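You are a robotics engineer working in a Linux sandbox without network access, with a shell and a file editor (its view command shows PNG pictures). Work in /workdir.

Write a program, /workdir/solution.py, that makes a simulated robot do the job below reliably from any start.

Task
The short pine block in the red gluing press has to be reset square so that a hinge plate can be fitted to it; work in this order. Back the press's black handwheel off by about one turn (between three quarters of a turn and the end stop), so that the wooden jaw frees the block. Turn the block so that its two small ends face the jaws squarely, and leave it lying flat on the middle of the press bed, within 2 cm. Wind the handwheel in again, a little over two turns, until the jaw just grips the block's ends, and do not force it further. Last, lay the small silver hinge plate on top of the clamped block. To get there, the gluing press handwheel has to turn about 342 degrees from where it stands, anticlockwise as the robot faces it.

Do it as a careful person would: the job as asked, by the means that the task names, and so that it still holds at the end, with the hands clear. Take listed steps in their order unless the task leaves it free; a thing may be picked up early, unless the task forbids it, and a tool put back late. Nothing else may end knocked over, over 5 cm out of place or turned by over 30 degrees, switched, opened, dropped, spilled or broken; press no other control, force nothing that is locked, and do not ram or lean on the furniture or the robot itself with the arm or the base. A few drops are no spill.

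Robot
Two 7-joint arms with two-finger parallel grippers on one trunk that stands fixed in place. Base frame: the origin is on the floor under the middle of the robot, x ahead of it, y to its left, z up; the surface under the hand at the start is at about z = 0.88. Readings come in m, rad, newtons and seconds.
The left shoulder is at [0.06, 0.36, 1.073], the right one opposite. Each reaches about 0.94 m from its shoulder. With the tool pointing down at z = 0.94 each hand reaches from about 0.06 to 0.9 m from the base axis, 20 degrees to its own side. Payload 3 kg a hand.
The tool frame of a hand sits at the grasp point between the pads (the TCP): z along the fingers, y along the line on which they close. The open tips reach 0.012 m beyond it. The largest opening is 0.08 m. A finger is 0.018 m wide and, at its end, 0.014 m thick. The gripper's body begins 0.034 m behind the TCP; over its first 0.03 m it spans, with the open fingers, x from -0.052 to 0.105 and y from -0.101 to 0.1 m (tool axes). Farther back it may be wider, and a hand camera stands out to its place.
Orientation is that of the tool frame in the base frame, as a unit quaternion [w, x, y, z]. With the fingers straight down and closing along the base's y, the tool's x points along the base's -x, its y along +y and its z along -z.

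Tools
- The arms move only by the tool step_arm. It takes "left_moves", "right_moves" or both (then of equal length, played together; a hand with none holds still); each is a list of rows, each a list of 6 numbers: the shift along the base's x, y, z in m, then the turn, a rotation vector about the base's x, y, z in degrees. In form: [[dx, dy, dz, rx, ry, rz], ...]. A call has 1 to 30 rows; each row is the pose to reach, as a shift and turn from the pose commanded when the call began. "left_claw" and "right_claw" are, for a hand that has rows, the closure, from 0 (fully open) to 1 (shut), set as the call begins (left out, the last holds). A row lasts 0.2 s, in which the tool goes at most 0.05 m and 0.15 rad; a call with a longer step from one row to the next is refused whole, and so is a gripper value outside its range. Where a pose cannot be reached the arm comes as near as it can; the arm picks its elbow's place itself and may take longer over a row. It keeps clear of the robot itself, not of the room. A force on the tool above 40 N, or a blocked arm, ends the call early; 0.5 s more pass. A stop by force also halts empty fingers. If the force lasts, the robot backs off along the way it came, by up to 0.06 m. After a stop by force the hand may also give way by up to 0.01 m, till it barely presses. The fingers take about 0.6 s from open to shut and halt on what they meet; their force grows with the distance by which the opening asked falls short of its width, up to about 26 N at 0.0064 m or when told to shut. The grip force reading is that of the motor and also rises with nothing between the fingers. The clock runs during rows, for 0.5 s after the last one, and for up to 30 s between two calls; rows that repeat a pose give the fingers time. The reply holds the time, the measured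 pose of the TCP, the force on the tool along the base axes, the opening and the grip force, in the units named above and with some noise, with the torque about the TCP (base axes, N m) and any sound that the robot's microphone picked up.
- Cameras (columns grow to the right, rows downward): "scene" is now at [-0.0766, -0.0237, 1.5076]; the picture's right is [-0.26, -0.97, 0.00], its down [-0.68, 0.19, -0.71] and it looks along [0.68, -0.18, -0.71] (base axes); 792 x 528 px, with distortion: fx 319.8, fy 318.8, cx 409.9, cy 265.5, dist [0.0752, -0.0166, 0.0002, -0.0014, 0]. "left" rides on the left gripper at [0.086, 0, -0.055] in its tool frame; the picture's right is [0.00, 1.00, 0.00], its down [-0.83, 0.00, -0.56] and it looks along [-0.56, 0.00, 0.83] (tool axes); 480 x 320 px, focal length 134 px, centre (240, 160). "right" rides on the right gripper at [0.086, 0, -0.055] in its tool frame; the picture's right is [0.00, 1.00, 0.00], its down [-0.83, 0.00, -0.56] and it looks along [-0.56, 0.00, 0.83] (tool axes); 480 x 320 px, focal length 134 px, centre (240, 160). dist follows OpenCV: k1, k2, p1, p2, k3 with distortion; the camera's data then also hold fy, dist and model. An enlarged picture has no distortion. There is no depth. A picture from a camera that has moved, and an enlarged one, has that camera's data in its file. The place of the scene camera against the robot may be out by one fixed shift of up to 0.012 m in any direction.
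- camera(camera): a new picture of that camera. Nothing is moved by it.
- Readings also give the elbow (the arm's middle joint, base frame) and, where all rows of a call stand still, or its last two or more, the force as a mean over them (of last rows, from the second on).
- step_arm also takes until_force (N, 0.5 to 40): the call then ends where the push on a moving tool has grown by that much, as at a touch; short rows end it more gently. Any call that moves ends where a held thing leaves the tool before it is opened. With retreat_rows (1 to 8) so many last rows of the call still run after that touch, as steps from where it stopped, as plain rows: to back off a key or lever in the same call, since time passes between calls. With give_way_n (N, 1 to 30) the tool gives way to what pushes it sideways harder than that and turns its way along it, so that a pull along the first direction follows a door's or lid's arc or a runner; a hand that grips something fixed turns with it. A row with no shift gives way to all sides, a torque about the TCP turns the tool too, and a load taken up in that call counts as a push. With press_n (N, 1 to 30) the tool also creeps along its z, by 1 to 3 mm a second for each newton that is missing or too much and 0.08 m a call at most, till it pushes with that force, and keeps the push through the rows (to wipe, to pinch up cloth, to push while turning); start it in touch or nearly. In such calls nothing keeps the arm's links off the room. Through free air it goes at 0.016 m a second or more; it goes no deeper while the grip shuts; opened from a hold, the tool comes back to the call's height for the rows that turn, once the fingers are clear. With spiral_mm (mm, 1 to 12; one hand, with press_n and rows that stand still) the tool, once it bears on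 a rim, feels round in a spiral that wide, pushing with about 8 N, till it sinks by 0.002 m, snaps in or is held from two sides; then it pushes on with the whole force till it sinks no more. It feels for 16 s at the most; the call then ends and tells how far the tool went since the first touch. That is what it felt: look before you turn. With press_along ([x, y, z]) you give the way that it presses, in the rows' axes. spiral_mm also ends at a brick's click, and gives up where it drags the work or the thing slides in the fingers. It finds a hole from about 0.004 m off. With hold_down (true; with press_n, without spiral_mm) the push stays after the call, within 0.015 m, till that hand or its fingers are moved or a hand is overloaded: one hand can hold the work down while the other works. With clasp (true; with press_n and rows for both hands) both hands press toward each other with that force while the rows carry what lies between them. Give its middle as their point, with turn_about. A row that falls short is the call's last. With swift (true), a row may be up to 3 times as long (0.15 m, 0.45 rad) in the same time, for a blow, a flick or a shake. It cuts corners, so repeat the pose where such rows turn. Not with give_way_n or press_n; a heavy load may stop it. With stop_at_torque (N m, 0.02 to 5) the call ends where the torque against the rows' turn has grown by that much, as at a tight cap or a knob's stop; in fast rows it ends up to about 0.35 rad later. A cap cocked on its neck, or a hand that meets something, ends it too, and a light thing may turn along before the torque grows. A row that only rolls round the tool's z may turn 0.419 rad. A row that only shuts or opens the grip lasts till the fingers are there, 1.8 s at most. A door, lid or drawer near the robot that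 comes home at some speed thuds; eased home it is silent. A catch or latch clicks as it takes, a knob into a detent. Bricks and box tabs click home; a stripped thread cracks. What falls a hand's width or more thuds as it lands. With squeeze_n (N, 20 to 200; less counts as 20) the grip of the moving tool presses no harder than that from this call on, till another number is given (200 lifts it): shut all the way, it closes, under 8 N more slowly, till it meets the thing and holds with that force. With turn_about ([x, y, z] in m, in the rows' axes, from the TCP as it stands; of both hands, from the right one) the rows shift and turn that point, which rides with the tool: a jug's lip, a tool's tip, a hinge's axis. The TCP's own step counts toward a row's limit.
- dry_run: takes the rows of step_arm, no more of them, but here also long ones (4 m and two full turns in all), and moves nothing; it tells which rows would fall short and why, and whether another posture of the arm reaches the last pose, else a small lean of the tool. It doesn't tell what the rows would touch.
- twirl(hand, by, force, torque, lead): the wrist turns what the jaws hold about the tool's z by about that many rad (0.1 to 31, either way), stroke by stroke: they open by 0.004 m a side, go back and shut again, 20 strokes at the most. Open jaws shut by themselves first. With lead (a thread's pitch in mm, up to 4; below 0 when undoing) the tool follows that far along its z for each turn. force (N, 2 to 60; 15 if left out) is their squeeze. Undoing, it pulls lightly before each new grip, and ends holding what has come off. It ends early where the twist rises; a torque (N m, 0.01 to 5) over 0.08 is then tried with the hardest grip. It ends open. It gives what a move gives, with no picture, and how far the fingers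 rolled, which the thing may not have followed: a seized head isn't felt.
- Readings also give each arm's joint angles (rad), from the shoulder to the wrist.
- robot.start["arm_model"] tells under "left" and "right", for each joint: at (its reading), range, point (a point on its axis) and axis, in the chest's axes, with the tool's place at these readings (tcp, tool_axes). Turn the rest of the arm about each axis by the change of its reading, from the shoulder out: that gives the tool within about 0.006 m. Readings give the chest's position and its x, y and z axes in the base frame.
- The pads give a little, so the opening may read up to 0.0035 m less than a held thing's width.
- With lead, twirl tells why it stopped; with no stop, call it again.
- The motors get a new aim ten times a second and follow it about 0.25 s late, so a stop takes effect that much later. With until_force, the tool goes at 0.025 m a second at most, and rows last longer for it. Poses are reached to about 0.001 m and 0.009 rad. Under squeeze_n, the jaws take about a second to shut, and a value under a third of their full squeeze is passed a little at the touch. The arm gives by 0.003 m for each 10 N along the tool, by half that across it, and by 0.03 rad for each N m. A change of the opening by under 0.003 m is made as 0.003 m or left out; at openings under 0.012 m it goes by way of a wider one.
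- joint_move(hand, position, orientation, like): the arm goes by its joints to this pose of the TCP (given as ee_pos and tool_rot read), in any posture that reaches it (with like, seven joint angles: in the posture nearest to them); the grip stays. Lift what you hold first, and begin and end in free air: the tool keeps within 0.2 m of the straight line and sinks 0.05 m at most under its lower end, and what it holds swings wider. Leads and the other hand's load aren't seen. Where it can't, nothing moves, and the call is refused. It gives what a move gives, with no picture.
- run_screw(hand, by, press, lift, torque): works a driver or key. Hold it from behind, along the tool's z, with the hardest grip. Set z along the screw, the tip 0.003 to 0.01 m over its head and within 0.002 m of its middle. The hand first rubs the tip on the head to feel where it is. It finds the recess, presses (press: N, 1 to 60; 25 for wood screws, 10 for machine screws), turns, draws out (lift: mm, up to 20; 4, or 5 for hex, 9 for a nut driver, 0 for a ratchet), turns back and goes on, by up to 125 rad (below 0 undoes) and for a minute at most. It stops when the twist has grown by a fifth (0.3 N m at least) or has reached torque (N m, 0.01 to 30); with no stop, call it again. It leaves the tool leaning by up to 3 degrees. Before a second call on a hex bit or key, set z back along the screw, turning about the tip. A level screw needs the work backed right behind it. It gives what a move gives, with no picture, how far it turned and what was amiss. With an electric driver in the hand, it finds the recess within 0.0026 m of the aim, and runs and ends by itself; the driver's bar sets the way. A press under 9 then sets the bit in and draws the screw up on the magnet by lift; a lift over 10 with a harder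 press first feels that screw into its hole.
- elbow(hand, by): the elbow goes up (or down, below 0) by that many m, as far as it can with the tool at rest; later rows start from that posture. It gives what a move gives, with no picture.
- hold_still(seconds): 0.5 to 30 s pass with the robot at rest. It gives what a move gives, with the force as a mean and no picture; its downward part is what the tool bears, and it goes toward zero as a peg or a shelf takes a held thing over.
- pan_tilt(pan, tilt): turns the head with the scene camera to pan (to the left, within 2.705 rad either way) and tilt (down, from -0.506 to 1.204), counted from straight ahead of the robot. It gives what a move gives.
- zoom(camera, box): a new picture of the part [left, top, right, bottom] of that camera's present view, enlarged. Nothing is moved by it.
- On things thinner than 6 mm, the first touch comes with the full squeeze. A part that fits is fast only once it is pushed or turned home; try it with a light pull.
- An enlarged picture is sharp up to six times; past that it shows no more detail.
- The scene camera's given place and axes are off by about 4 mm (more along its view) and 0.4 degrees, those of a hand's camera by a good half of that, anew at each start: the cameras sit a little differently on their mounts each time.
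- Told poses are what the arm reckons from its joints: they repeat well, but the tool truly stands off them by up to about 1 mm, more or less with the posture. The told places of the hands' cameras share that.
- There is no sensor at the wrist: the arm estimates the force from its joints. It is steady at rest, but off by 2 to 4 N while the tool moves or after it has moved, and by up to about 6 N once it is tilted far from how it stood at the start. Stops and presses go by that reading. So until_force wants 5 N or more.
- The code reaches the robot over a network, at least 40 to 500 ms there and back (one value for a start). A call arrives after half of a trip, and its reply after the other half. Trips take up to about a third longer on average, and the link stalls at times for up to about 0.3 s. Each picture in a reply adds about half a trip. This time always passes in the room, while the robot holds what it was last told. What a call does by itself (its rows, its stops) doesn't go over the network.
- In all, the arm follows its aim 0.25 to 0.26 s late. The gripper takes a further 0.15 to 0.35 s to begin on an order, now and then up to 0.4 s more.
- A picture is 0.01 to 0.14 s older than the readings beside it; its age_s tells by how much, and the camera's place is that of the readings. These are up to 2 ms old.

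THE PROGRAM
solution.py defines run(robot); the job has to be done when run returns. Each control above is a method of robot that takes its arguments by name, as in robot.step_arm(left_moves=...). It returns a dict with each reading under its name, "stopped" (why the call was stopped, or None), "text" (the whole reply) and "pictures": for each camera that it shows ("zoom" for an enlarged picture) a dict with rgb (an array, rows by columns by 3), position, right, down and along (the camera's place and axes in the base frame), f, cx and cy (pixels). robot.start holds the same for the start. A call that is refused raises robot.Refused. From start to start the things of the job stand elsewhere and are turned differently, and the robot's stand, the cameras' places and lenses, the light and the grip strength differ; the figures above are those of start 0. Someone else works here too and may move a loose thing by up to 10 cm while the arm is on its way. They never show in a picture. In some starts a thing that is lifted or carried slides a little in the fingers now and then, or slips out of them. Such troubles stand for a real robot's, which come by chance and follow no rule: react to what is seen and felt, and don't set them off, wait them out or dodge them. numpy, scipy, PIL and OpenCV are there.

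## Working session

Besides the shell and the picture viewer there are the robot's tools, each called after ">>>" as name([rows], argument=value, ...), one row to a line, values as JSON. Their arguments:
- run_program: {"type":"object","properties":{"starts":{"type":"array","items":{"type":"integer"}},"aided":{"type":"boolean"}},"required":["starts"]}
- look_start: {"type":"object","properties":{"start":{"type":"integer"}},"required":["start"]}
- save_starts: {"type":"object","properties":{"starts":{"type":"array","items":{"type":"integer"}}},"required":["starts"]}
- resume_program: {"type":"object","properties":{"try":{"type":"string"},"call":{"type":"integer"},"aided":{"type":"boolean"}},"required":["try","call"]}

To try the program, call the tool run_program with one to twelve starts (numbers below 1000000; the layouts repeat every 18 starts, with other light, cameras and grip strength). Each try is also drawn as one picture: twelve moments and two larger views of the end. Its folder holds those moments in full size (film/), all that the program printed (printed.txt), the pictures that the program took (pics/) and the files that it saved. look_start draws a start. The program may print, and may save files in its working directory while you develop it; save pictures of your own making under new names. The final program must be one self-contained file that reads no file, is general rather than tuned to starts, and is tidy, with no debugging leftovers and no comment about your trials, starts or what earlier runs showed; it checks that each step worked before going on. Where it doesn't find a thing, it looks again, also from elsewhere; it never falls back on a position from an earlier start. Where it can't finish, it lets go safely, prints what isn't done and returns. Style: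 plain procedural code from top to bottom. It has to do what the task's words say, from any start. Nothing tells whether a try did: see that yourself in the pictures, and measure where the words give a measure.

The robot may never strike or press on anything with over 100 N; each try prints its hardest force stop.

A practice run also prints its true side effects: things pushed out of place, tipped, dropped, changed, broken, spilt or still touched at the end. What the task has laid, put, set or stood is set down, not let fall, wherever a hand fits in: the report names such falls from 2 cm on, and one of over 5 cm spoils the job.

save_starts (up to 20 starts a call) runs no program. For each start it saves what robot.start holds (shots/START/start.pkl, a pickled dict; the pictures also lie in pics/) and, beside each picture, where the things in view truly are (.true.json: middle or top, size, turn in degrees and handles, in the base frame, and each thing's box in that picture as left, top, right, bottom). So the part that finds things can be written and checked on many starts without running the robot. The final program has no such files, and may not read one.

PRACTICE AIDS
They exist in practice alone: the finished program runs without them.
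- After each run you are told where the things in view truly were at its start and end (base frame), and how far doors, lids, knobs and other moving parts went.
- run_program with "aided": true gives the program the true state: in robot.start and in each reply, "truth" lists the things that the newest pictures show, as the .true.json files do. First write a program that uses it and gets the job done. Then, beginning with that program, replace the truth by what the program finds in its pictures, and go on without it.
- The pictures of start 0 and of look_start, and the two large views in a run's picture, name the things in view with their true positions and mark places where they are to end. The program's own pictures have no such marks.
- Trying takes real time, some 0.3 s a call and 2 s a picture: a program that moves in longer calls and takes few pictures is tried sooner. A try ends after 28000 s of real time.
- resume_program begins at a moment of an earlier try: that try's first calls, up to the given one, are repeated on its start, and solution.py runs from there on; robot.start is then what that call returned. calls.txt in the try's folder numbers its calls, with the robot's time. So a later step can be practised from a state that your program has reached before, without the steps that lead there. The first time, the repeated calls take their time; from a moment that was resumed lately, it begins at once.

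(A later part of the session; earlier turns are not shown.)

>>> run_program(starts=[55,56,57,60,61,62,64,65,67,69,70,71])

```text
start 55: the program ran to its end; ended at 428 s after 213 calls; force stops 0; side effects: none; picture: runs/031_start55/film.png
truly, at the start (base frame, m): gluing press handwheel middle [0.328, -0.107, 0.952], turned to 432.0 degrees (shut 0.0, open 1080.0); pine offcut middle [0.618, -0.055, 0.916], turned 26.0 degrees; gluing press bed top [0.613, -0.1, 0.9], turned -90.0 degrees; hinge plate middle [0.659, 0.087, 0.885], turned -79.0 degrees; compressor regulator middle [0.79, 0.005, 1.13], turned to -0.0 degrees (shut 0.0, open 180.0); compressor switch middle [0.798, 0.05, 1.08], turned to -7.0 degrees (shut -7.0, open 7.0); compressor relief pull middle [0.762, -0.07, 1.01], slid to -0.0 (shut 0.0, open 0.008); cork sanding block middle [0.44, 0.092, 0.896], turned 8.0 degrees; thick packers drawer middle [0.895, 0.033, 1.226], slid to -0.0 (shut 0.0, open 0.13); compressor drain valve middle [0.765, 0.153, 0.935], turned to -0.0 degrees (shut 0.0, open 90.0); glue pot switch middle [0.646, -0.518, 0.906], turned to -7.0 degrees (shut -7.0, open 7.0); gluing press jaw middle [0.553, -0.1, 0.922], slid to 0.012 (shut 0.0, open 0.03); glue brush middle [0.458, -0.562, 0.887], turned 80.0 degrees; compressor fan middle [0.875, -0.096, 1.12], turned to 0.0 degrees (shut 0.0, open 360.0); steel knobs drawer middle [0.895, 0.305, 1.226], slid to 0.0 (shut 0.0, open 0.13)
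truly, at the end (base frame, m): gluing press handwheel middle [0.328, -0.098, 0.943], turned to 913.4 degrees (shut 0.0, open 1080.0); pine offcut middle [0.625, -0.099, 0.916], turned 0.0 degrees; gluing press bed top [0.613, -0.1, 0.9], turned -90.0 degrees; hinge plate middle [0.623, -0.1, 0.937], turned -90.0 degrees; cork sanding block middle [0.44, 0.092, 0.896], turned 8.0 degrees; air clamp ram middle [0.5, -0.79, 0.968], slid to -0.0 (shut 0.0, open 0.045); compressor regulator middle [0.79, 0.005, 1.13], turned to -0.0 degrees (shut 0.0, open 180.0); compressor switch middle [0.798, 0.05, 1.08], turned to -7.0 degrees (shut -7.0, open 7.0); glue brush middle [0.458, -0.562, 0.887], turned 80.0 degrees; gluing press jaw middle [0.566, -0.1, 0.922], slid to 0.0254 (shut 0.0, open 0.03); compressor drain valve middle [0.765, 0.153, 0.935], turned to -0.0 degrees (shut 0.0, open 90.0); front left screw middle [0.52, 0.501, 0.982], turned to 0.0 degrees (shut 0.0, open 1800.0); compressor relief pull middle [0.762, -0.07, 1.01], slid to -0.0 (shut 0.0, open 0.008); glue pot switch middle [0.646, -0.518, 0.906], turned to -7.0 degrees (shut -7.0, open 7.0); air clamp valve middle [0.497, -0.885, 0.943], turned to 0.0 degrees (shut 0.0, open 90.0); thin packers drawer middle [0.895, 0.169, 1.226], slid to 0.0 (shut 0.0, open 0.13)
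truly, parts that move: gluing press handwheel turns from 0 (shut) to 1080 (open) degrees: 432 at the start, 86.5 to 913.4 on the way, 913.4 at the end; compressor regulator turns from 0 (shut) to 180 (open) degrees: -0 at the start, -0 to -0 on the way, -0 at the end; compressor switch turns from -7 (shut) to 7 (open) degrees: -7 at the start, -7 to -7 on the way, -7 at the end; compressor relief pull slides from 0 (shut) to 8 (open) mm: -0 at the start, -0 to -0 on the way, -0 at the end; thick packers drawer slides from 0 (shut) to 130 (open) mm: -0 at the start, -0 to -0 on the way, -0 at the end; compressor drain valve turns from 0 (shut) to 90 (open) degrees: -0 at the start, -0 to -0 on the way, -0 at the end; glue pot switch turns from -7 (shut) to 7 (open) degrees: -7 at the start, -7 to -7 on the way, -7 at the end; gluing press jaw slides from 0 (shut) to 30 (open) mm: 12 at the start, 2.4 to 25.4 on the way, 25.4 at the end
Done: the block is clamped square, with the hinge plate on it.

start 56: the program ran to its end; ended at 426 s after 200 calls; force stops 0; side effects: none; picture: runs/031_start56/film.png
truly, at the start (base frame, m): gluing press handwheel middle [0.328, -0.107, 0.952], turned to 432.0 degrees (shut 0.0, open 1080.0); pine offcut middle [0.618, -0.055, 0.916], turned 26.0 degrees; gluing press bed top [0.613, -0.1, 0.9], turned -90.0 degrees; hinge plate middle [0.601, 0.128, 0.885], turned 16.0 degrees; front right screw middle [0.52, 0.239, 0.982], turned to 0.0 degrees (shut 0.0, open 1800.0); front right screw thread middle [0.52, 0.239, 0.962], slid to 0.0 (shut 0.0, open 0.015); compressor regulator middle [0.79, 0.005, 1.13], turned to -0.0 degrees (shut 0.0, open 180.0); compressor switch middle [0.798, 0.05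, 1.08], turned to -7.0 degrees (shut -7.0, open 7.0); glue pot switch middle [0.646, -0.518, 0.906], turned to -7.0 degrees (shut -7.0, open 7.0); cork sanding block middle [0.44, 0.1, 0.896], turned 8.0 degrees; glue brush middle [0.458, -0.562, 0.887], turned 80.0 degrees; compressor relief pull middle [0.762, -0.07, 1.01], slid to -0.0 (shut 0.0, open 0.008); gluing press jaw middle [0.553, -0.1, 0.922], slid to 0.012 (shut 0.0, open 0.03); compressor drain valve middle [0.765, 0.153, 0.935], turned to -0.0 degrees (shut 0.0, open 90.0); thick packers drawer middle [0.895, 0.033, 1.226], slid to -0.0 (shut 0.0, open 0.13); steel knobs drawer middle [0.895, 0.305, 1.226], slid to 0.0 (shut 0.0, open 0.13)
truly, at the end (base frame, m): gluing press handwheel middle [0.328, -0.098, 0.943], turned to 912.3 degrees (shut 0.0, open 1080.0); pine offcut middle [0.625, -0.101, 0.916], turned 0.0 degrees; gluing press bed top [0.613, -0.1, 0.9], turned -90.0 degrees; hinge plate middle [0.623, -0.103, 0.937], turned 91.0 degrees; front right screw middle [0.52, 0.239, 0.982], turned to 0.0 degrees (shut 0.0, open 1800.0); cork sanding block middle [0.44, 0.1, 0.896], turned 8.0 degrees; air clamp ram middle [0.5, -0.79, 0.968], slid to -0.0 (shut 0.0, open 0.045); compressor regulator middle [0.79, 0.005, 1.13], turned to -0.0 degrees (shut 0.0, open 180.0); compressor switch middle [0.798, 0.05, 1.08], turned to -7.0 degrees (shut -7.0, open 7.0); glue brush middle [0.458, -0.562, 0.887], turned 80.0 degrees; gluing press jaw middle [0.566, -0.1, 0.922], slid to 0.0253 (shut 0.0, open 0.03); compressor drain valve middle [0.765, 0.153, 0.935], turned to -0.0 degrees (shut 0.0, open 90.0); compressor relief pull middle [0.762, -0.07, 1.01], slid to -0.0 (shut 0.0, open 0.008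); front left screw middle [0.52, 0.501, 0.982], turned to 0.0 degrees (shut 0.0, open 1800.0); glue pot switch middle [0.646, -0.518, 0.906], turned to -7.0 degrees (shut -7.0, open 7.0); air clamp valve middle [0.497, -0.885, 0.943], turned to 0.0 degrees (shut 0.0, open 90.0)
truly, parts that move: gluing press handwheel turns from 0 (shut) to 1080 (open) degrees: 432 at the start, 87.3 to 912.3 on the way, 912.3 at the end; front right screw turns from 0 (shut) to 1800 (open) degrees: 0 at the start, 0 to 0 on the way, 0 at the end; front right screw thread slides from 0 (shut) to 15 (open) mm: 0 at the start, 0 to 0 on the way, 0 at the end; compressor regulator turns from 0 (shut) to 180 (open) degrees: -0 at the start, -0 to -0 on the way, -0 at the end; compressor switch turns from -7 (shut) to 7 (open) degrees: -7 at the start, -7 to -7 on the way, -7 at the end; glue pot switch turns from -7 (shut) to 7 (open) degrees: -7 at the start, -7 to -7 on the way, -7 at the end; compressor relief pull slides from 0 (shut) to 8 (open) mm: -0 at the start, -0 to -0 on the way, -0 at the end; gluing press jaw slides from 0 (shut) to 30 (open) mm: 12 at the start, 2.4 to 25.3 on the way, 25.3 at the end
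Done: the block is clamped square, with the hinge plate on it.

start 57: the program ran to its end; ended at 422 s after 222 calls; force stops 0; side effects: none; picture: runs/031_start57/film.png
truly, at the start (base frame, m): gluing press handwheel middle [0.328, -0.057, 0.952], turned to 432.0 degrees (shut 0.0, open 1080.0); pine offcut middle [0.618, -0.005, 0.916], turned 26.0 degrees; gluing press bed top [0.613, -0.05, 0.9], turned -90.0 degrees; hinge plate middle [0.692, 0.095, 0.885], turned -155.0 degrees; front right screw middle [0.52, 0.289, 0.982], turned to 0.0 degrees (shut 0.0, open 1800.0); compressor regulator middle [0.79, 0.055, 1.13], turned to -0.0 degrees (shut 0.0, open 180.0); compressor switch middle [0.798, 0.1, 1.08], turned to -7.0 degrees (shut -7.0, open 7.0); thin packers drawer middle [0.895, 0.219, 1.226], slid to 0.0 (shut 0.0, open 0.13); compressor drain valve middle [0.765, 0.203, 0.935], turned to -0.0 degrees (shut 0.0, open 90.0); thick packers drawer middle [0.895, 0.083, 1.226], slid to -0.0 (shut 0.0, open 0.13); brown plugs drawer middle [0.895, 0.219, 1.307], slid to 0.0 (shut 0.0, open 0.13); compressor relief pull middle [0.762, -0.02, 1.01], slid to -0.0 (shut 0.0, open 0.008); gluing press jaw middle [0.553, -0.05, 0.922], slid to 0.012 (shut 0.0, open 0.03); glue pot switch middle [0.646, -0.468, 0.906], turned to -7.0 degrees (shut -7.0, open 7.0); cork sanding block middle [0.44, 0.112, 0.896], turned 8.0 degrees; glue brush middle [0.458, -0.512, 0.887], turned 80.0 degrees
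truly, at the end (base frame, m): gluing press handwheel middle [0.328, -0.048, 0.943], turned to 912.6 degrees (shut 0.0, open 1080.0); pine offcut middle [0.625, -0.051, 0.916], turned 0.0 degrees; gluing press bed top [0.613, -0.05, 0.9], turned -90.0 degrees; hinge plate middle [0.625, -0.053, 0.937], turned 179.0 degrees; front right screw middle [0.52, 0.289, 0.982], turned to 0.0 degrees (shut 0.0, open 1800.0); cork sanding block middle [0.44, 0.112, 0.896], turned 8.0 degrees; air clamp ram middle [0.5, -0.74, 0.968], slid to -0.0 (shut 0.0, open 0.045); compressor regulator middle [0.79, 0.055, 1.13], turned to -0.0 degrees (shut 0.0, open 180.0); compressor switch middle [0.798, 0.1, 1.08], turned to -7.0 degrees (shut -7.0, open 7.0); gluing press jaw middle [0.566, -0.05, 0.922], slid to 0.0253 (shut 0.0, open 0.03); glue brush middle [0.458, -0.512, 0.887], turned 80.0 degrees; compressor drain valve middle [0.765, 0.203, 0.935], turned to -0.0 degrees (shut 0.0, open 90.0); air clamp valve middle [0.497, -0.835, 0.943], turned to 0.0 degrees (shut 0.0, open 90.0); compressor relief pull middle [0.762, -0.02, 1.01], slid to -0.0 (shut 0.0, open 0.008); front left screw middle [0.52, 0.551, 0.982], turned to 0.0 degrees (shut 0.0, open 1800.0); glue pot switch middle [0.646, -0.468, 0.906], turned to -7.0 degrees (shut -7.0, open 7.0)
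truly, parts that move: gluing press handwheel turns from 0 (shut) to 1080 (open) degrees: 432 at the start, 89.3 to 912.6 on the way, 912.6 at the end; front right screw turns from 0 (shut) to 1800 (open) degrees: 0 at the start, 0 to 0 on the way, 0 at the end; compressor regulator turns from 0 (shut) to 180 (open) degrees: -0 at the start, -0 to -0 on the way, -0 at the end; compressor switch turns from -7 (shut) to 7 (open) degrees: -7 at the start, -7 to -7 on the way, -7 at the end; thin packers drawer slides from 0 (shut) to 130 (open) mm: 0 at the start, 0 to 0 on the way, 0 at the end; compressor drain valve turns from 0 (shut) to 90 (open) degrees: -0 at the start, -0 to -0 on the way, -0 at the end; thick packers drawer slides from 0 (shut) to 130 (open) mm: -0 at the start, -0 to -0 on the way, -0 at the end; brown plugs drawer slides from 0 (shut) to 130 (open) mm: 0 at the start, 0 to 0 on the way, 0 at the end
Done: the block is clamped square, with the hinge plate on it.

start 60: the program ran to its end; ended at 498 s after 227 calls; force stops 0; side effects: none; picture: runs/031_start60/film.png
truly, at the start (base frame, m): gluing press handwheel middle [0.278, -0.107, 0.952], turned to 432.0 degrees (shut 0.0, open 1080.0); pine offcut middle [0.568, -0.055, 0.916], turned 26.0 degrees; gluing press bed top [0.563, -0.1, 0.9], turned -90.0 degrees; hinge plate middle [0.461, -0.208, 0.885], turned -70.0 degrees; compressor switch middle [0.748, 0.05, 1.08], turned to -7.0 degrees (shut -7.0, open 7.0); compressor regulator middle [0.74, 0.005, 1.13], turned to -0.0 degrees (shut 0.0, open 180.0); compressor drain valve middle [0.715, 0.153, 0.935], turned to -0.0 degrees (shut 0.0, open 90.0); back right screw middle [0.59, 0.239, 0.967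], turned to 1800.0 degrees (shut 0.0, open 1800.0); compressor relief pull middle [0.712, -0.07, 1.01], slid to -0.0 (shut 0.0, open 0.008); thick packers drawer middle [0.845, 0.033, 1.226], slid to -0.0 (shut 0.0, open 0.13); front right screw middle [0.47, 0.239, 0.982], turned to 0.0 degrees (shut 0.0, open 1800.0); front right screw thread middle [0.47, 0.239, 0.962], slid to 0.0 (shut 0.0, open 0.015); compressor fan middle [0.825, -0.096, 1.12], turned to 0.0 degrees (shut 0.0, open 360.0); carpenter pencil middle [0.83, 0.099, 0.884], turned 70.0 degrees; coach screws drawer middle [0.845, 0.033, 1.307], slid to 0.0 (shut 0.0, open 0.13); odd fixings drawer middle [0.845, -0.103, 1.226], slid to 0.0 (shut 0.0, open 0.13)
truly, at the end (base frame, m): gluing press handwheel middle [0.278, -0.098, 0.943], turned to 913.5 degrees (shut 0.0, open 1080.0); pine offcut middle [0.575, -0.099, 0.916], turned 0.0 degrees; gluing press bed top [0.563, -0.1, 0.9], turned -90.0 degrees; hinge plate middle [0.578, -0.098, 0.937], turned 0.0 degrees; back right screw middle [0.59, 0.239, 0.967], turned to 1800.0 degrees (shut 0.0, open 1800.0); glue brush middle [0.408, -0.562, 0.887], turned 80.0 degrees; glue pot switch middle [0.596, -0.518, 0.906], turned to -7.0 degrees (shut -7.0, open 7.0); gluing press jaw middle [0.516, -0.1, 0.922], slid to 0.0254 (shut 0.0, open 0.03); drill driver direction switch middle [0.811, 0.427, 1.116], turned to 7.0 degrees (shut -7.0, open 7.0); steel knobs drawer middle [0.845, 0.305, 1.226], slid to 0.0 (shut 0.0, open 0.13); drill driver middle [0.813, 0.415, 1.022], turned 100.0 degrees; drill driver trigger middle [0.808, 0.442, 1.039], slid to -0.0 (shut 0.0, open 0.004); red plugs drawer middle [0.845, 0.305, 1.307], slid to 0.0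 (shut 0.0, open 0.13); compressor relief pull middle [0.712, -0.07, 1.01], slid to -0.0 (shut 0.0, open 0.008); cork sanding block middle [0.39, 0.032, 0.896], turned 8.0 degrees; compressor drain valve middle [0.715, 0.153, 0.935], turned to -0.0 degrees (shut 0.0, open 90.0)
truly, parts that move: gluing press handwheel turns from 0 (shut) to 1080 (open) degrees: 432 at the start, 86.3 to 913.5 on the way, 913.5 at the end; compressor switch turns from -7 (shut) to 7 (open) degrees: -7 at the start, -7 to -7 on the way, -7 at the end; compressor regulator turns from 0 (shut) to 180 (open) degrees: -0 at the start, -0 to -0 on the way, -0 at the end; compressor drain valve turns from 0 (shut) to 90 (open) degrees: -0 at the start, -0 to -0 on the way, -0 at the end; back right screw turns from 0 (shut) to 1800 (open) degrees: 1800 at the start, 1800 to 1800 on the way, 1800 at the end; compressor relief pull slides from 0 (shut) to 8 (open) mm: -0 at the start, -0 to -0 on the way, -0 at the end; thick packers drawer slides from 0 (shut) to 130 (open) mm: -0 at the start, -0 to -0 on the way, -0 at the end; front right screw turns from 0 (shut) to 1800 (open) degrees: 0 at the start, 0 to 0 on the way, 0 at the end
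Done: the block is clamped square, with the hinge plate on it.

start 61: the program ran to its end; ended at 415 s after 202 calls; force stops 0; side effects: none; picture: runs/031_start61/film.png
truly, at the start (base frame, m): gluing press handwheel middle [0.278, -0.057, 0.952], turned to 432.0 degrees (shut 0.0, open 1080.0); pine offcut middle [0.568, -0.005, 0.916], turned 26.0 degrees; gluing press bed top [0.563, -0.05, 0.9], turned -90.0 degrees; hinge plate middle [0.694, 0.151, 0.885], turned 142.0 degrees; front right screw middle [0.47, 0.289, 0.982], turned to 0.0 degrees (shut 0.0, open 1800.0); compressor relief pull middle [0.712, -0.02, 1.01], slid to -0.0 (shut 0.0, open 0.008); cork sanding block middle [0.503, 0.2, 0.896], turned 8.0 degrees; glue pot plug middle [0.913, -0.22, 1.059], turned -90.0 degrees; compressor switch middle [0.748, 0.1, 1.08], turned to -7.0 degrees (shut -7.0, open 7.0); compressor regulator middle [0.74, 0.055, 1.13], turned to -0.0 degrees (shut 0.0, open 180.0); odd fixings drawer middle [0.845, -0.053, 1.226], slid to 0.0 (shut 0.0, open 0.13); compressor drain valve middle [0.715, 0.203, 0.935], turned to -0.0 degrees (shut 0.0, open 90.0); glue pot cord middle [0.855, -0.281, 0.916]; gluing press jaw middle [0.503, -0.05, 0.922], slid to 0.012 (shut 0.0, open 0.03); glue pot switch middle [0.596, -0.468, 0.906], turned to -7.0 degrees (shut -7.0, open 7.0); thin packers drawer middle [0.845, 0.219, 1.226], slid to 0.0 (shut 0.0, open 0.13)
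truly, at the end (base frame, m): gluing press handwheel middle [0.278, -0.049, 0.943], turned to 911.4 degrees (shut 0.0, open 1080.0); pine offcut middle [0.575, -0.052, 0.916], turned 0.0 degrees; gluing press bed top [0.563, -0.05, 0.9], turned -90.0 degrees; hinge plate middle [0.571, -0.051, 0.937], turned 84.0 degrees; front right screw middle [0.47, 0.289, 0.982], turned to 0.0 degrees (shut 0.0, open 1800.0); cork sanding block middle [0.503, 0.2, 0.896], turned 8.0 degrees; air clamp ram middle [0.45, -0.74, 0.968], slid to -0.0 (shut 0.0, open 0.045); compressor regulator middle [0.74, 0.055, 1.13], turned to -0.0 degrees (shut 0.0, open 180.0); compressor switch middle [0.748, 0.1, 1.08], turned to -7.0 degrees (shut -7.0, open 7.0); gluing press jaw middle [0.516, -0.05, 0.922], slid to 0.0253 (shut 0.0, open 0.03); glue brush middle [0.408, -0.512, 0.887], turned 80.0 degrees; air clamp valve middle [0.447, -0.835, 0.943], turned to 0.0 degrees (shut 0.0, open 90.0); compressor drain valve middle [0.715, 0.203, 0.935], turned to -0.0 degrees (shut 0.0, open 90.0); glue pot switch middle [0.596, -0.468, 0.906], turned to -7.0 degrees (shut -7.0, open 7.0); front left screw middle [0.47, 0.551, 0.982], turned to 0.0 degrees (shut 0.0, open 1800.0); compressor relief pull middle [0.712, -0.02, 1.01], slid to -0.0 (shut 0.0, open 0.008)
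truly, parts that move: gluing press handwheel turns from 0 (shut) to 1080 (open) degrees: 432 at the start, 86.2 to 911.4 on the way, 911.4 at the end; front right screw turns from 0 (shut) to 1800 (open) degrees: 0 at the start, 0 to 0 on the way, 0 at the end; compressor relief pull slides from 0 (shut) to 8 (open) mm: -0 at the start, -0 to -0 on the way, -0 at the end; compressor switch turns from -7 (shut) to 7 (open) degrees: -7 at the start, -7 to -7 on the way, -7 at the end; compressor regulator turns from 0 (shut) to 180 (open) degrees: -0 at the start, -0 to -0 on the way, -0 at the end; odd fixings drawer slides from 0 (shut) to 130 (open) mm: 0 at the start, 0 to 0 on the way, 0 at the end; compressor drain valve turns from 0 (shut) to 90 (open) degrees: -0 at the start, -0 to -0 on the way, -0 at the end; gluing press jaw slides from 0 (shut) to 30 (open) mm: 12 at the start, 2.4 to 25.3 on the way, 25.3 at the end
Done: the block is clamped square, with the hinge plate on it.

start 62: the program ran to its end; ended at 506 s after 235 calls; force stops 0; side effects: none; picture: runs/031_start62/film.png
truly, at the start (base frame, m): gluing press handwheel middle [0.328, -0.107, 0.952], turned to 432.0 degrees (shut 0.0, open 1080.0); pine offcut middle [0.618, -0.055, 0.916], turned 26.0 degrees; gluing press bed top [0.613, -0.1, 0.9], turned -90.0 degrees; hinge plate middle [0.388, 0.025, 0.885], turned -38.0 degrees; cork sanding block middle [0.44, 0.116, 0.896], turned 8.0 degrees; front right screw middle [0.52, 0.239, 0.982], turned to 0.0 degrees (shut 0.0, open 1800.0); gluing press jaw middle [0.553, -0.1, 0.922], slid to 0.012 (shut 0.0, open 0.03); glue brush middle [0.458, -0.562, 0.887], turned 80.0 degrees; glue pot switch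 middle [0.646, -0.518, 0.906], turned to -7.0 degrees (shut -7.0, open 7.0); compressor regulator middle [0.79, 0.005, 1.13], turned to -0.0 degrees (shut 0.0, open 180.0); compressor relief pull middle [0.762, -0.07, 1.01], slid to -0.0 (shut 0.0, open 0.008); compressor switch middle [0.798, 0.05, 1.08], turned to -7.0 degrees (shut -7.0, open 7.0); compressor drain valve middle [0.765, 0.153, 0.935], turned to -0.0 degrees (shut 0.0, open 90.0); air clamp ram middle [0.5, -0.79, 0.968], slid to -0.0 (shut 0.0, open 0.045)
truly, at the end (base frame, m): gluing press handwheel middle [0.328, -0.098, 0.943], turned to 913.3 degrees (shut 0.0, open 1080.0); pine offcut middle [0.625, -0.099, 0.916], turned 0.0 degrees; gluing press bed top [0.613, -0.1, 0.9], turned -90.0 degrees; hinge plate middle [0.629, -0.1, 0.937], turned 0.0 degrees; cork sanding block middle [0.44, 0.116, 0.896], turned 8.0 degrees; air clamp ram middle [0.5, -0.79, 0.968], slid to -0.0 (shut 0.0, open 0.045); compressor regulator middle [0.79, 0.005, 1.13], turned to -0.0 degrees (shut 0.0, open 180.0); compressor switch middle [0.798, 0.05, 1.08], turned to -7.0 degrees (shut -7.0, open 7.0); glue brush middle [0.458, -0.562, 0.887], turned 80.0 degrees; gluing press jaw middle [0.566, -0.1, 0.922], slid to 0.0254 (shut 0.0, open 0.03); compressor drain valve middle [0.765, 0.153, 0.935], turned to -0.0 degrees (shut 0.0, open 90.0); front left screw middle [0.52, 0.501, 0.982], turned to 0.0 degrees (shut 0.0, open 1800.0); compressor relief pull middle [0.762, -0.07, 1.01], slid to -0.0 (shut 0.0, open 0.008); glue pot switch middle [0.646, -0.518, 0.906], turned to -7.0 degrees (shut -7.0, open 7.0); air clamp valve middle [0.497, -0.885, 0.943], turned to 0.0 degrees (shut 0.0, open 90.0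); thin packers drawer middle [0.895, 0.169, 1.226], slid to 0.0 (shut 0.0, open 0.13)
truly, parts that move: gluing press handwheel turns from 0 (shut) to 1080 (open) degrees: 432 at the start, 89.5 to 913.3 on the way, 913.3 at the end; front right screw turns from 0 (shut) to 1800 (open) degrees: 0 at the start, 0 to 0 on the way, 0 at the end; gluing press jaw slides from 0 (shut) to 30 (open) mm: 12 at the start, 2.5 to 25.4 on the way, 25.4 at the end; glue pot switch turns from -7 (shut) to 7 (open) degrees: -7 at the start, -7 to -7 on the way, -7 at the end; compressor regulator turns from 0 (shut) to 180 (open) degrees: -0 at the start, -0 to -0 on the way, -0 at the end; compressor relief pull slides from 0 (shut) to 8 (open) mm: -0 at the start, -0 to -0 on the way, -0 at the end; compressor switch turns from -7 (shut) to 7 (open) degrees: -7 at the start, -7 to -7 on the way, -7 at the end; compressor drain valve turns from 0 (shut) to 90 (open) degrees: -0 at the start, -0 to -0 on the way, -0 at the end
Done: the block is clamped square, with the hinge plate on it.

start 64: the program ran to its end; ended at 431 s after 218 calls; force stops 0; side effects: none; picture: runs/031_start64/film.png
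truly, at the start (base frame, m): gluing press handwheel middle [0.228, -0.107, 0.952], turned to 432.0 degrees (shut 0.0, open 1080.0); pine offcut middle [0.518, -0.055, 0.916], turned 26.0 degrees; gluing press bed top [0.513, -0.1, 0.9], turned -90.0 degrees; hinge plate middle [0.604, 0.094, 0.885], turned -40.0 degrees; compressor gauge needle middle [0.682, 0.084, 1.131], turned to -0.0 degrees (shut 0.0, open 270.0); compressor gauge needle middle [0.682, 0.149, 1.131], turned to -0.0 degrees (shut 0.0, open 270.0); compressor switch middle [0.698, 0.05, 1.08], turned to -7.0 degrees (shut -7.0, open 7.0); compressor regulator middle [0.69, 0.005, 1.13], turned to -0.0 degrees (shut 0.0, open 180.0); compressor drain valve middle [0.665, 0.153, 0.935], turned to -0.0 degrees (shut 0.0, open 90.0); compressor relief pull middle [0.662, -0.07, 1.01], slid to -0.0 (shut 0.0, open 0.008); compressor fan middle [0.775, -0.096, 1.12], turned to 0.0 degrees (shut 0.0, open 360.0); back right screw middle [0.54, 0.239, 0.967], turned to 1800.0 degrees (shut 0.0, open 1800.0); carpenter pencil middle [0.78, 0.099, 0.884], turned 70.0 degrees; front right screw middle [0.42, 0.239, 0.982], turned to 0.0 degrees (shut 0.0, open 1800.0); drill driver direction switch middle [0.761, 0.427, 1.116], turned to 7.0 degrees (shut -7.0, open 7.0); front right screw thread middle [0.42, 0.239, 0.962], slid to 0.0 (shut 0.0, open 0.015)
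truly, at the end (base frame, m): gluing press handwheel middle [0.228, -0.098, 0.943], turned to 913.0 degrees (shut 0.0, open 1080.0); pine offcut middle [0.525, -0.099, 0.916], turned 0.0 degrees; gluing press bed top [0.513, -0.1, 0.9], turned -90.0 degrees; hinge plate middle [0.527, -0.097, 0.937], turned 0.0 degrees; front right screw middle [0.42, 0.239, 0.982], turned to 0.0 degrees (shut 0.0, open 1800.0); back right screw middle [0.54, 0.239, 0.967], turned to 1800.0 degrees (shut 0.0, open 1800.0); cork sanding block middle [0.34, 0.029, 0.896], turned 8.0 degrees; compressor gauge needle middle [0.682, 0.149, 1.131], turned to -0.0 degrees (shut 0.0, open 270.0); compressor gauge needle middle [0.682, 0.084, 1.131], turned to -0.0 degrees (shut 0.0, open 270.0); air clamp ram middle [0.4, -0.79, 0.968], slid to -0.0 (shut 0.0, open 0.045); compressor regulator middle [0.69, 0.005, 1.13], turned to -0.0 degrees (shut 0.0, open 180.0); compressor switch middle [0.698, 0.05, 1.08], turned to -7.0 degrees (shut -7.0, open 7.0); glue brush middle [0.358, -0.562, 0.887], turned 80.0 degrees; gluing press jaw middle [0.466, -0.1, 0.922], slid to 0.0254 (shut 0.0, open 0.03); glue pot switch middle [0.546, -0.518, 0.906], turned to -7.0 degrees (shut -7.0, open 7.0); compressor drain valve middle [0.665, 0.153, 0.935], turned to -0.0 degrees (shut 0.0, open 90.0)
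truly, parts that move: gluing press handwheel turns from 0 (shut) to 1080 (open) degrees: 432 at the start, 86.1 to 913 on the way, 913 at the end; compressor gauge needle turns from 0 (shut) to 270 (open) degrees: -0 at the start, -0 to -0 on the way, -0 at the end; compressor gauge needle turns from 0 (shut) to 270 (open) degrees: -0 at the start, -0 to -0 on the way, -0 at the end; compressor switch turns from -7 (shut) to 7 (open) degrees: -7 at the start, -7 to -7 on the way, -7 at the end; compressor regulator turns from 0 (shut) to 180 (open) degrees: -0 at the start, -0 to -0 on the way, -0 at the end; compressor drain valve turns from 0 (shut) to 90 (open) degrees: -0 at the start, -0 to -0 on the way, -0 at the end; compressor relief pull slides from 0 (shut) to 8 (open) mm: -0 at the start, -0 to -0 on the way, -0 at the end; compressor fan turns from 0 (shut) to 360 (open) degrees: 0 at the start, 0 to 0 on the way, 0 at the end
Done: the block is clamped square, with the hinge plate on it.

start 65: the program ran to its end; ended at 417 s after 214 calls; force stops 0; side effects: none; picture: runs/031_start65/film.png
truly, at the start (base frame, m): gluing press handwheel middle [0.228, -0.057, 0.952], turned to 432.0 degrees (shut 0.0, open 1080.0); pine offcut middle [0.517, -0.105, 0.916], turned 26.0 degrees; gluing press bed top [0.513, -0.05, 0.9], turned -90.0 degrees; hinge plate middle [0.617, 0.212, 0.885], turned -126.0 degrees; front right screw middle [0.42, 0.289, 0.982], turned to 0.0 degrees (shut 0.0, open 1800.0); compressor regulator middle [0.69, 0.055, 1.13], turned to -0.0 degrees (shut 0.0, open 180.0); compressor switch middle [0.698, 0.1, 1.08], turned to -7.0 degrees (shut -7.0, open 7.0); cork sanding block middle [0.467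, 0.2, 0.896], turned 8.0 degrees; compressor relief pull middle [0.662, -0.02, 1.01], slid to -0.0 (shut 0.0, open 0.008); gluing press jaw middle [0.453, -0.05, 0.922], slid to 0.012 (shut 0.0, open 0.03); compressor drain valve middle [0.665, 0.203, 0.935], turned to -0.0 degrees (shut 0.0, open 90.0); glue pot switch middle [0.546, -0.468, 0.906], turned to -7.0 degrees (shut -7.0, open 7.0); glue pot plug middle [0.863, -0.22, 1.059], turned -90.0 degrees; carpenter pencil middle [0.78, 0.149, 0.884], turned 70.0 degrees; glue pot cord middle [0.805, -0.281, 0.916]; glue brush middle [0.358, -0.512, 0.887], turned 80.0 degrees
truly, at the end (base frame, m): gluing press handwheel middle [0.228, -0.048, 0.943], turned to 912.5 degrees (shut 0.0, open 1080.0); pine offcut middle [0.525, -0.05, 0.916], turned 0.0 degrees; gluing press bed top [0.513, -0.05, 0.9], turned -90.0 degrees; hinge plate middle [0.524, -0.048, 0.937], turned 150.0 degrees; front right screw middle [0.42, 0.289, 0.982], turned to 0.0 degrees (shut 0.0, open 1800.0); cork sanding block middle [0.467, 0.2, 0.896], turned 8.0 degrees; air clamp ram middle [0.4, -0.74, 0.968], slid to -0.0 (shut 0.0, open 0.045); compressor regulator middle [0.69, 0.055, 1.13], turned to -0.0 degrees (shut 0.0, open 180.0); compressor switch middle [0.698, 0.1, 1.08], turned to -7.0 degrees (shut -7.0, open 7.0); gluing press jaw middle [0.466, -0.05, 0.922], slid to 0.0253 (shut 0.0, open 0.03); glue brush middle [0.358, -0.512, 0.887], turned 80.0 degrees; air clamp valve middle [0.397, -0.835, 0.943], turned to 0.0 degrees (shut 0.0, open 90.0); compressor drain valve middle [0.665, 0.203, 0.935], turned to -0.0 degrees (shut 0.0, open 90.0); glue pot switch middle [0.546, -0.468, 0.906], turned to -7.0 degrees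 (shut -7.0, open 7.0); front left screw middle [0.42, 0.551, 0.982], turned to 0.0 degrees (shut 0.0, open 1800.0); compressor relief pull middle [0.662, -0.02, 1.01], slid to -0.0 (shut 0.0, open 0.008)
truly, parts that move: gluing press handwheel turns from 0 (shut) to 1080 (open) degrees: 432 at the start, 88.2 to 912.5 on the way, 912.5 at the end; front right screw turns from 0 (shut) to 1800 (open) degrees: 0 at the start, 0 to 0 on the way, 0 at the end; compressor regulator turns from 0 (shut) to 180 (open) degrees: -0 at the start, -0 to -0 on the way, -0 at the end; compressor switch turns from -7 (shut) to 7 (open) degrees: -7 at the start, -7 to -7 on the way, -7 at the end; compressor relief pull slides from 0 (shut) to 8 (open) mm: -0 at the start, -0 to -0 on the way, -0 at the end; gluing press jaw slides from 0 (shut) to 30 (open) mm: 12 at the start, 2.5 to 25.3 on the way, 25.3 at the end; compressor drain valve turns from 0 (shut) to 90 (open) degrees: -0 at the start, -0 to -0 on the way, -0 at the end; glue pot switch turns from -7 (shut) to 7 (open) degrees: -7 at the start, -7 to -7 on the way, -7 at the end
Done: the block is clamped square, with the hinge plate on it.

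start 67: the program ran to its end; ended at 477 s after 217 calls; force stops 0; side effects: none; picture: runs/031_start67/film.png
truly, at the start (base frame, m): gluing press handwheel middle [0.228, -0.107, 0.952], turned to 432.0 degrees (shut 0.0, open 1080.0); pine offcut middle [0.518, -0.055, 0.916], turned 26.0 degrees; gluing press bed top [0.513, -0.1, 0.9], turned -90.0 degrees; hinge plate middle [0.631, 0.099, 0.885], turned -128.0 degrees; front right screw middle [0.42, 0.239, 0.982], turned to 0.0 degrees (shut 0.0, open 1800.0); compressor regulator middle [0.69, 0.005, 1.13], turned to -0.0 degrees (shut 0.0, open 180.0); compressor switch middle [0.698, 0.05, 1.08], turned to -7.0 degrees (shut -7.0, open 7.0); cork sanding block middle [0.372, 0.15, 0.896], turned 8.0 degrees; compressor relief pull middle [0.662, -0.07, 1.01], slid to -0.0 (shut 0.0, open 0.008); compressor drain valve middle [0.665, 0.153, 0.935], turned to -0.0 degrees (shut 0.0, open 90.0); glue pot switch middle [0.546, -0.518, 0.906], turned to -7.0 degrees (shut -7.0, open 7.0); thick packers drawer middle [0.795, 0.033, 1.226], slid to -0.0 (shut 0.0, open 0.13); glue pot plug middle [0.863, -0.27, 1.059], turned -90.0 degrees; odd fixings drawer middle [0.795, -0.103, 1.226], slid to 0.0 (shut 0.0, open 0.13); gluing press jaw middle [0.453, -0.1, 0.922], slid to 0.012 (shut 0.0, open 0.03); coach screws drawer middle [0.795, 0.033, 1.307], slid to 0.0 (shut 0.0, open 0.13)
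truly, at the end (base frame, m): gluing press handwheel middle [0.228, -0.098, 0.943], turned to 912.5 degrees (shut 0.0, open 1080.0); pine offcut middle [0.525, -0.101, 0.916], turned 0.0 degrees; gluing press bed top [0.513, -0.1, 0.9], turned -90.0 degrees; hinge plate middle [0.529, -0.097, 0.937], turned -150.0 degrees; front right screw middle [0.42, 0.239, 0.982], turned to 0.0 degrees (shut 0.0, open 1800.0); cork sanding block middle [0.372, 0.15, 0.896], turned 8.0 degrees; air clamp ram middle [0.4, -0.79, 0.968], slid to -0.0 (shut 0.0, open 0.045); compressor regulator middle [0.69, 0.005, 1.13], turned to -0.0 degrees (shut 0.0, open 180.0); compressor switch middle [0.698, 0.05, 1.08], turned to -7.0 degrees (shut -7.0, open 7.0); glue brush middle [0.358, -0.562, 0.887], turned 80.0 degrees; gluing press jaw middle [0.466, -0.1, 0.922], slid to 0.0253 (shut 0.0, open 0.03); glue pot switch middle [0.546, -0.518, 0.906], turned to -7.0 degrees (shut -7.0, open 7.0); compressor drain valve middle [0.665, 0.153, 0.935], turned to -0.0 degrees (shut 0.0, open 90.0); front left screw middle [0.42, 0.501, 0.982], turned to 0.0 degrees (shut 0.0, open 1800.0); compressor relief pull middle [0.662, -0.07, 1.01], slid to -0.0 (shut 0.0, open 0.008); front left screw thread middle [0.42, 0.501, 0.962], slid to 0.0 (shut 0.0, open 0.015)
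truly, parts that move: gluing press handwheel turns from 0 (shut) to 1080 (open) degrees: 432 at the start, 86.7 to 912.5 on the way, 912.5 at the end; front right screw turns from 0 (shut) to 1800 (open) degrees: 0 at the start, 0 to 0 on the way, 0 at the end; compressor regulator turns from 0 (shut) to 180 (open) degrees: -0 at the start, -0 to -0 on the way, -0 at the end; compressor switch turns from -7 (shut) to 7 (open) degrees: -7 at the start, -7 to -7 on the way, -7 at the end; compressor relief pull slides from 0 (shut) to 8 (open) mm: -0 at the start, -0 to -0 on the way, -0 at the end; compressor drain valve turns from 0 (shut) to 90 (open) degrees: -0 at the start, -0 to -0 on the way, -0 at the end; glue pot switch turns from -7 (shut) to 7 (open) degrees: -7 at the start, -7 to -7 on the way, -7 at the end; thick packers drawer slides from 0 (shut) to 130 (open) mm: -0 at the start, -0 to -0 on the way, -0 at the end
Done: the block is clamped square, with the hinge plate on it.

start 69: the program ran to its end; ended at 469 s after 194 calls; force stops 0; side effects: none; picture: runs/031_start69/film.png
truly, at the start (base frame, m): gluing press handwheel middle [0.278, -0.157, 0.952], turned to 432.0 degrees (shut 0.0, open 1080.0); pine offcut middle [0.568, -0.105, 0.916], turned 26.0 degrees; gluing press bed top [0.563, -0.15, 0.9], turned -90.0 degrees; hinge plate middle [0.651, -0.025, 0.885], turned 18.0 degrees; compressor regulator middle [0.74, -0.045, 1.13], turned to -0.0 degrees (shut 0.0, open 180.0); compressor switch middle [0.748, 0.0, 1.08], turned to -7.0 degrees (shut -7.0, open 7.0); compressor relief pull middle [0.712, -0.12, 1.01], slid to -0.0 (shut 0.0, open 0.008); back right screw middle [0.59, 0.189, 0.967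], turned to 1800.0 degrees (shut 0.0, open 1800.0); compressor drain valve middle [0.715, 0.103, 0.935], turned to -0.0 degrees (shut 0.0, open 90.0); front right screw middle [0.47, 0.189, 0.982], turned to 0.0 degrees (shut 0.0, open 1800.0); thick packers drawer middle [0.845, -0.017, 1.226], slid to -0.0 (shut 0.0, open 0.13); front right screw thread middle [0.47, 0.189, 0.962], slid to 0.0 (shut 0.0, open 0.015); gluing press jaw middle [0.503, -0.15, 0.922], slid to 0.012 (shut 0.0, open 0.03); coach screws drawer middle [0.845, -0.017, 1.307], slid to 0.0 (shut 0.0, open 0.13); brown plugs drawer middle [0.845, 0.119, 1.307], slid to 0.0 (shut 0.0, open 0.13); odd fixings drawer middle [0.845, -0.153, 1.226], slid to 0.0 (shut 0.0, open 0.13)
truly, at the end (base frame, m): gluing press handwheel middle [0.278, -0.148, 0.943], turned to 913.2 degrees (shut 0.0, open 1080.0); pine offcut middle [0.575, -0.15, 0.916], turned 0.0 degrees; gluing press bed top [0.563, -0.15, 0.9], turned -90.0 degrees; hinge plate middle [0.573, -0.15, 0.937], turned 50.0 degrees; front right screw middle [0.47, 0.189, 0.982], turned to 0.0 degrees (shut 0.0, open 1800.0); front right screw thread middle [0.47, 0.189, 0.962], slid to 0.0 (shut 0.0, open 0.015); back right screw middle [0.59, 0.189, 0.967], turned to 1800.0 degrees (shut 0.0, open 1800.0); cork sanding block middle [0.39, 0.024, 0.896], turned 8.0 degrees; compressor regulator middle [0.74, -0.045, 1.13], turned to -0.0 degrees (shut 0.0, open 180.0); glue brush middle [0.408, -0.612, 0.887], turned 80.0 degrees; compressor switch middle [0.748, 0.0, 1.08], turned to -7.0 degrees (shut -7.0, open 7.0); air clamp ram middle [0.45, -0.84, 0.968], slid to -0.0 (shut 0.0, open 0.045); gluing press jaw middle [0.516, -0.15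, 0.922], slid to 0.0254 (shut 0.0, open 0.03); compressor drain valve middle [0.715, 0.103, 0.935], turned to -0.0 degrees (shut 0.0, open 90.0); compressor relief pull middle [0.712, -0.12, 1.01], slid to -0.0 (shut 0.0, open 0.008); thin packers drawer middle [0.845, 0.119, 1.226], slid to 0.0 (shut 0.0, open 0.13)
truly, parts that move: gluing press handwheel turns from 0 (shut) to 1080 (open) degrees: 432 at the start, 91.4 to 913.2 on the way, 913.2 at the end; compressor regulator turns from 0 (shut) to 180 (open) degrees: -0 at the start, -0 to -0 on the way, -0 at the end; compressor switch turns from -7 (shut) to 7 (open) degrees: -7 at the start, -7 to -7 on the way, -7 at the end; compressor relief pull slides from 0 (shut) to 8 (open) mm: -0 at the start, -0 to -0 on the way, -0 at the end; back right screw turns from 0 (shut) to 1800 (open) degrees: 1800 at the start, 1800 to 1800 on the way, 1800 at the end; compressor drain valve turns from 0 (shut) to 90 (open) degrees: -0 at the start, -0 to -0 on the way, -0 at the end; front right screw turns from 0 (shut) to 1800 (open) degrees: 0 at the start, 0 to 0 on the way, 0 at the end; thick packers drawer slides from 0 (shut) to 130 (open) mm: -0 at the start, -0 to -0 on the way, -0 at the end
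Done: the block is clamped square, with the hinge plate on it.

start 70: the program ran to its end; ended at 440 s after 206 calls; force stops 0; side effects: none; picture: runs/031_start70/film.png
truly, at the start (base frame, m): gluing press handwheel middle [0.328, -0.107, 0.952], turned to 432.0 degrees (shut 0.0, open 1080.0); pine offcut middle [0.618, -0.055, 0.916], turned 26.0 degrees; gluing press bed top [0.613, -0.1, 0.9], turned -90.0 degrees; hinge plate middle [0.565, 0.009, 0.885], turned 119.0 degrees; compressor switch middle [0.798, 0.05, 1.08], turned to -7.0 degrees (shut -7.0, open 7.0); compressor regulator middle [0.79, 0.005, 1.13], turned to -0.0 degrees (shut 0.0, open 180.0); front right screw middle [0.52, 0.239, 0.982], turned to 0.0 degrees (shut 0.0, open 1800.0); thin packers drawer middle [0.895, 0.169, 1.226], slid to 0.0 (shut 0.0, open 0.13); brown plugs drawer middle [0.895, 0.169, 1.307], slid to 0.0 (shut 0.0, open 0.13); steel knobs drawer middle [0.895, 0.305, 1.226], slid to 0.0 (shut 0.0, open 0.13); compressor drain valve middle [0.765, 0.153, 0.935], turned to -0.0 degrees (shut 0.0, open 90.0); thick packers drawer middle [0.895, 0.033, 1.226], slid to -0.0 (shut 0.0, open 0.13); cork sanding block middle [0.559, 0.15, 0.896], turned 8.0 degrees; coach screws drawer middle [0.895, 0.033, 1.307], slid to 0.0 (shut 0.0, open 0.13); compressor relief pull middle [0.762, -0.07, 1.01], slid to -0.0 (shut 0.0, open 0.008); drill driver direction switch middle [0.861, 0.427, 1.116], turned to 7.0 degrees (shut -7.0, open 7.0)
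truly, at the end (base frame, m): gluing press handwheel middle [0.328, -0.098, 0.943], turned to 912.4 degrees (shut 0.0, open 1080.0); pine offcut middle [0.625, -0.101, 0.916], turned 0.0 degrees; gluing press bed top [0.613, -0.1, 0.9], turned -90.0 degrees; hinge plate middle [0.62, -0.102, 0.937], turned -180.0 degrees; front right screw middle [0.52, 0.239, 0.982], turned to 0.0 degrees (shut 0.0, open 1800.0); cork sanding block middle [0.559, 0.15, 0.896], turned 8.0 degrees; air clamp ram middle [0.5, -0.79, 0.968], slid to -0.0 (shut 0.0, open 0.045); compressor regulator middle [0.79, 0.005, 1.13], turned to -0.0 degrees (shut 0.0, open 180.0); compressor switch middle [0.798, 0.05, 1.08], turned to -7.0 degrees (shut -7.0, open 7.0); glue brush middle [0.458, -0.562, 0.887], turned 80.0 degrees; gluing press jaw middle [0.566, -0.1, 0.922], slid to 0.0253 (shut 0.0, open 0.03); compressor drain valve middle [0.765, 0.153, 0.935], turned to -0.0 degrees (shut 0.0, open 90.0); compressor relief pull middle [0.762, -0.07, 1.01], slid to -0.0 (shut 0.0, open 0.008); front left screw middle [0.52, 0.501, 0.982], turned to 0.0 degrees (shut 0.0, open 1800.0); front left screw thread middle [0.52, 0.501, 0.962], slid to 0.0 (shut 0.0, open 0.015); glue pot switch middle [0.646, -0.518, 0.906], turned to -7.0 degrees (shut -7.0, open 7.0)
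truly, parts that move: gluing press handwheel turns from 0 (shut) to 1080 (open) degrees: 432 at the start, 87.8 to 912.4 on the way, 912.4 at the end; compressor switch turns from -7 (shut) to 7 (open) degrees: -7 at the start, -7 to -7 on the way, -7 at the end; compressor regulator turns from 0 (shut) to 180 (open) degrees: -0 at the start, -0 to -0 on the way, -0 at the end; front right screw turns from 0 (shut) to 1800 (open) degrees: 0 at the start, 0 to 0 on the way, 0 at the end; thin packers drawer slides from 0 (shut) to 130 (open) mm: 0 at the start, 0 to 0 on the way, 0 at the end; brown plugs drawer slides from 0 (shut) to 130 (open) mm: 0 at the start, 0 to 0 on the way, 0 at the end; steel knobs drawer slides from 0 (shut) to 130 (open) mm: 0 at the start, 0 to 0 on the way, 0 at the end; compressor drain valve turns from 0 (shut) to 90 (open) degrees: -0 at the start, -0 to -0 on the way, -0 at the end
Done: the block is clamped square, with the hinge plate on it.

start 71: the program ran to its end; ended at 427 s after 220 calls; force stops 0; side effects: none; picture: runs/031_start71/film.png
truly, at the start (base frame, m): gluing press handwheel middle [0.278, -0.107, 0.952], turned to 432.0 degrees (shut 0.0, open 1080.0); pine offcut middle [0.568, -0.055, 0.916], turned 26.0 degrees; gluing press bed top [0.563, -0.1, 0.9], turned -90.0 degrees; hinge plate middle [0.674, 0.129, 0.885], turned -6.0 degrees; compressor regulator middle [0.74, 0.005, 1.13], turned to -0.0 degrees (shut 0.0, open 180.0); compressor switch middle [0.748, 0.05, 1.08], turned to -7.0 degrees (shut -7.0, open 7.0); front right screw middle [0.47, 0.239, 0.982], turned to 0.0 degrees (shut 0.0, open 1800.0); glue pot switch middle [0.596, -0.518, 0.906], turned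 to -7.0 degrees (shut -7.0, open 7.0); cork sanding block middle [0.506, 0.15, 0.896], turned 8.0 degrees; compressor drain valve middle [0.715, 0.153, 0.935], turned to -0.0 degrees (shut 0.0, open 90.0); compressor relief pull middle [0.712, -0.07, 1.01], slid to -0.0 (shut 0.0, open 0.008); thick packers drawer middle [0.845, 0.033, 1.226], slid to -0.0 (shut 0.0, open 0.13); gluing press jaw middle [0.503, -0.1, 0.922], slid to 0.012 (shut 0.0, open 0.03); coach screws drawer middle [0.845, 0.033, 1.307], slid to 0.0 (shut 0.0, open 0.13); glue brush middle [0.408, -0.562, 0.887], turned 80.0 degrees; steel knobs drawer middle [0.845, 0.305, 1.226], slid to 0.0 (shut 0.0, open 0.13)
truly, at the end (base frame, m): gluing press handwheel middle [0.278, -0.099, 0.943], turned to 911.5 degrees (shut 0.0, open 1080.0); pine offcut middle [0.575, -0.1, 0.916], turned 0.0 degrees; gluing press bed top [0.563, -0.1, 0.9], turned -90.0 degrees; hinge plate middle [0.572, -0.1, 0.937], turned 1.0 degrees; front right screw middle [0.47, 0.239, 0.982], turned to 0.0 degrees (shut 0.0, open 1800.0); cork sanding block middle [0.506, 0.15, 0.896], turned 8.0 degrees; air clamp ram middle [0.45, -0.79, 0.968], slid to -0.0 (shut 0.0, open 0.045); compressor regulator middle [0.74, 0.005, 1.13], turned to -0.0 degrees (shut 0.0, open 180.0); compressor switch middle [0.748, 0.05, 1.08], turned to -7.0 degrees (shut -7.0, open 7.0); glue brush middle [0.408, -0.562, 0.887], turned 80.0 degrees; gluing press jaw middle [0.516, -0.1, 0.922], slid to 0.0253 (shut 0.0, open 0.03); compressor drain valve middle [0.715, 0.153, 0.935], turned to -0.0 degrees (shut 0.0, open 90.0); glue pot switch middle [0.596, -0.518, 0.906], turned to -7.0 degrees (shut -7.0, open 7.0); front left screw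 middle [0.47, 0.501, 0.982], turned to 0.0 degrees (shut 0.0, open 1800.0); compressor relief pull middle [0.712, -0.07, 1.01], slid to -0.0 (shut 0.0, open 0.008); front left screw thread middle [0.47, 0.501, 0.962], slid to 0.0 (shut 0.0, open 0.015)
truly, parts that move: gluing press handwheel turns from 0 (shut) to 1080 (open) degrees: 432 at the start, 86 to 911.5 on the way, 911.5 at the end; compressor regulator turns from 0 (shut) to 180 (open) degrees: -0 at the start, -0 to -0 on the way, -0 at the end; compressor switch turns from -7 (shut) to 7 (open) degrees: -7 at the start, -7 to -7 on the way, -7 at the end; front right screw turns from 0 (shut) to 1800 (open) degrees: 0 at the start, 0 to 0 on the way, 0 at the end; glue pot switch turns from -7 (shut) to 7 (open) degrees: -7 at the start, -7 to -7 on the way, -7 at the end; compressor drain valve turns from 0 (shut) to 90 (open) degrees: -0 at the start, -0 to -0 on the way, -0 at the end; compressor relief pull slides from 0 (shut) to 8 (open) mm: -0 at the start, -0 to -0 on the way, -0 at the end; thick packers drawer slides from 0 (shut) to 130 (open) mm: -0 at the start, -0 to -0 on the way, -0 at the end
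Done: the block is clamped square, with the hinge plate on it.
```

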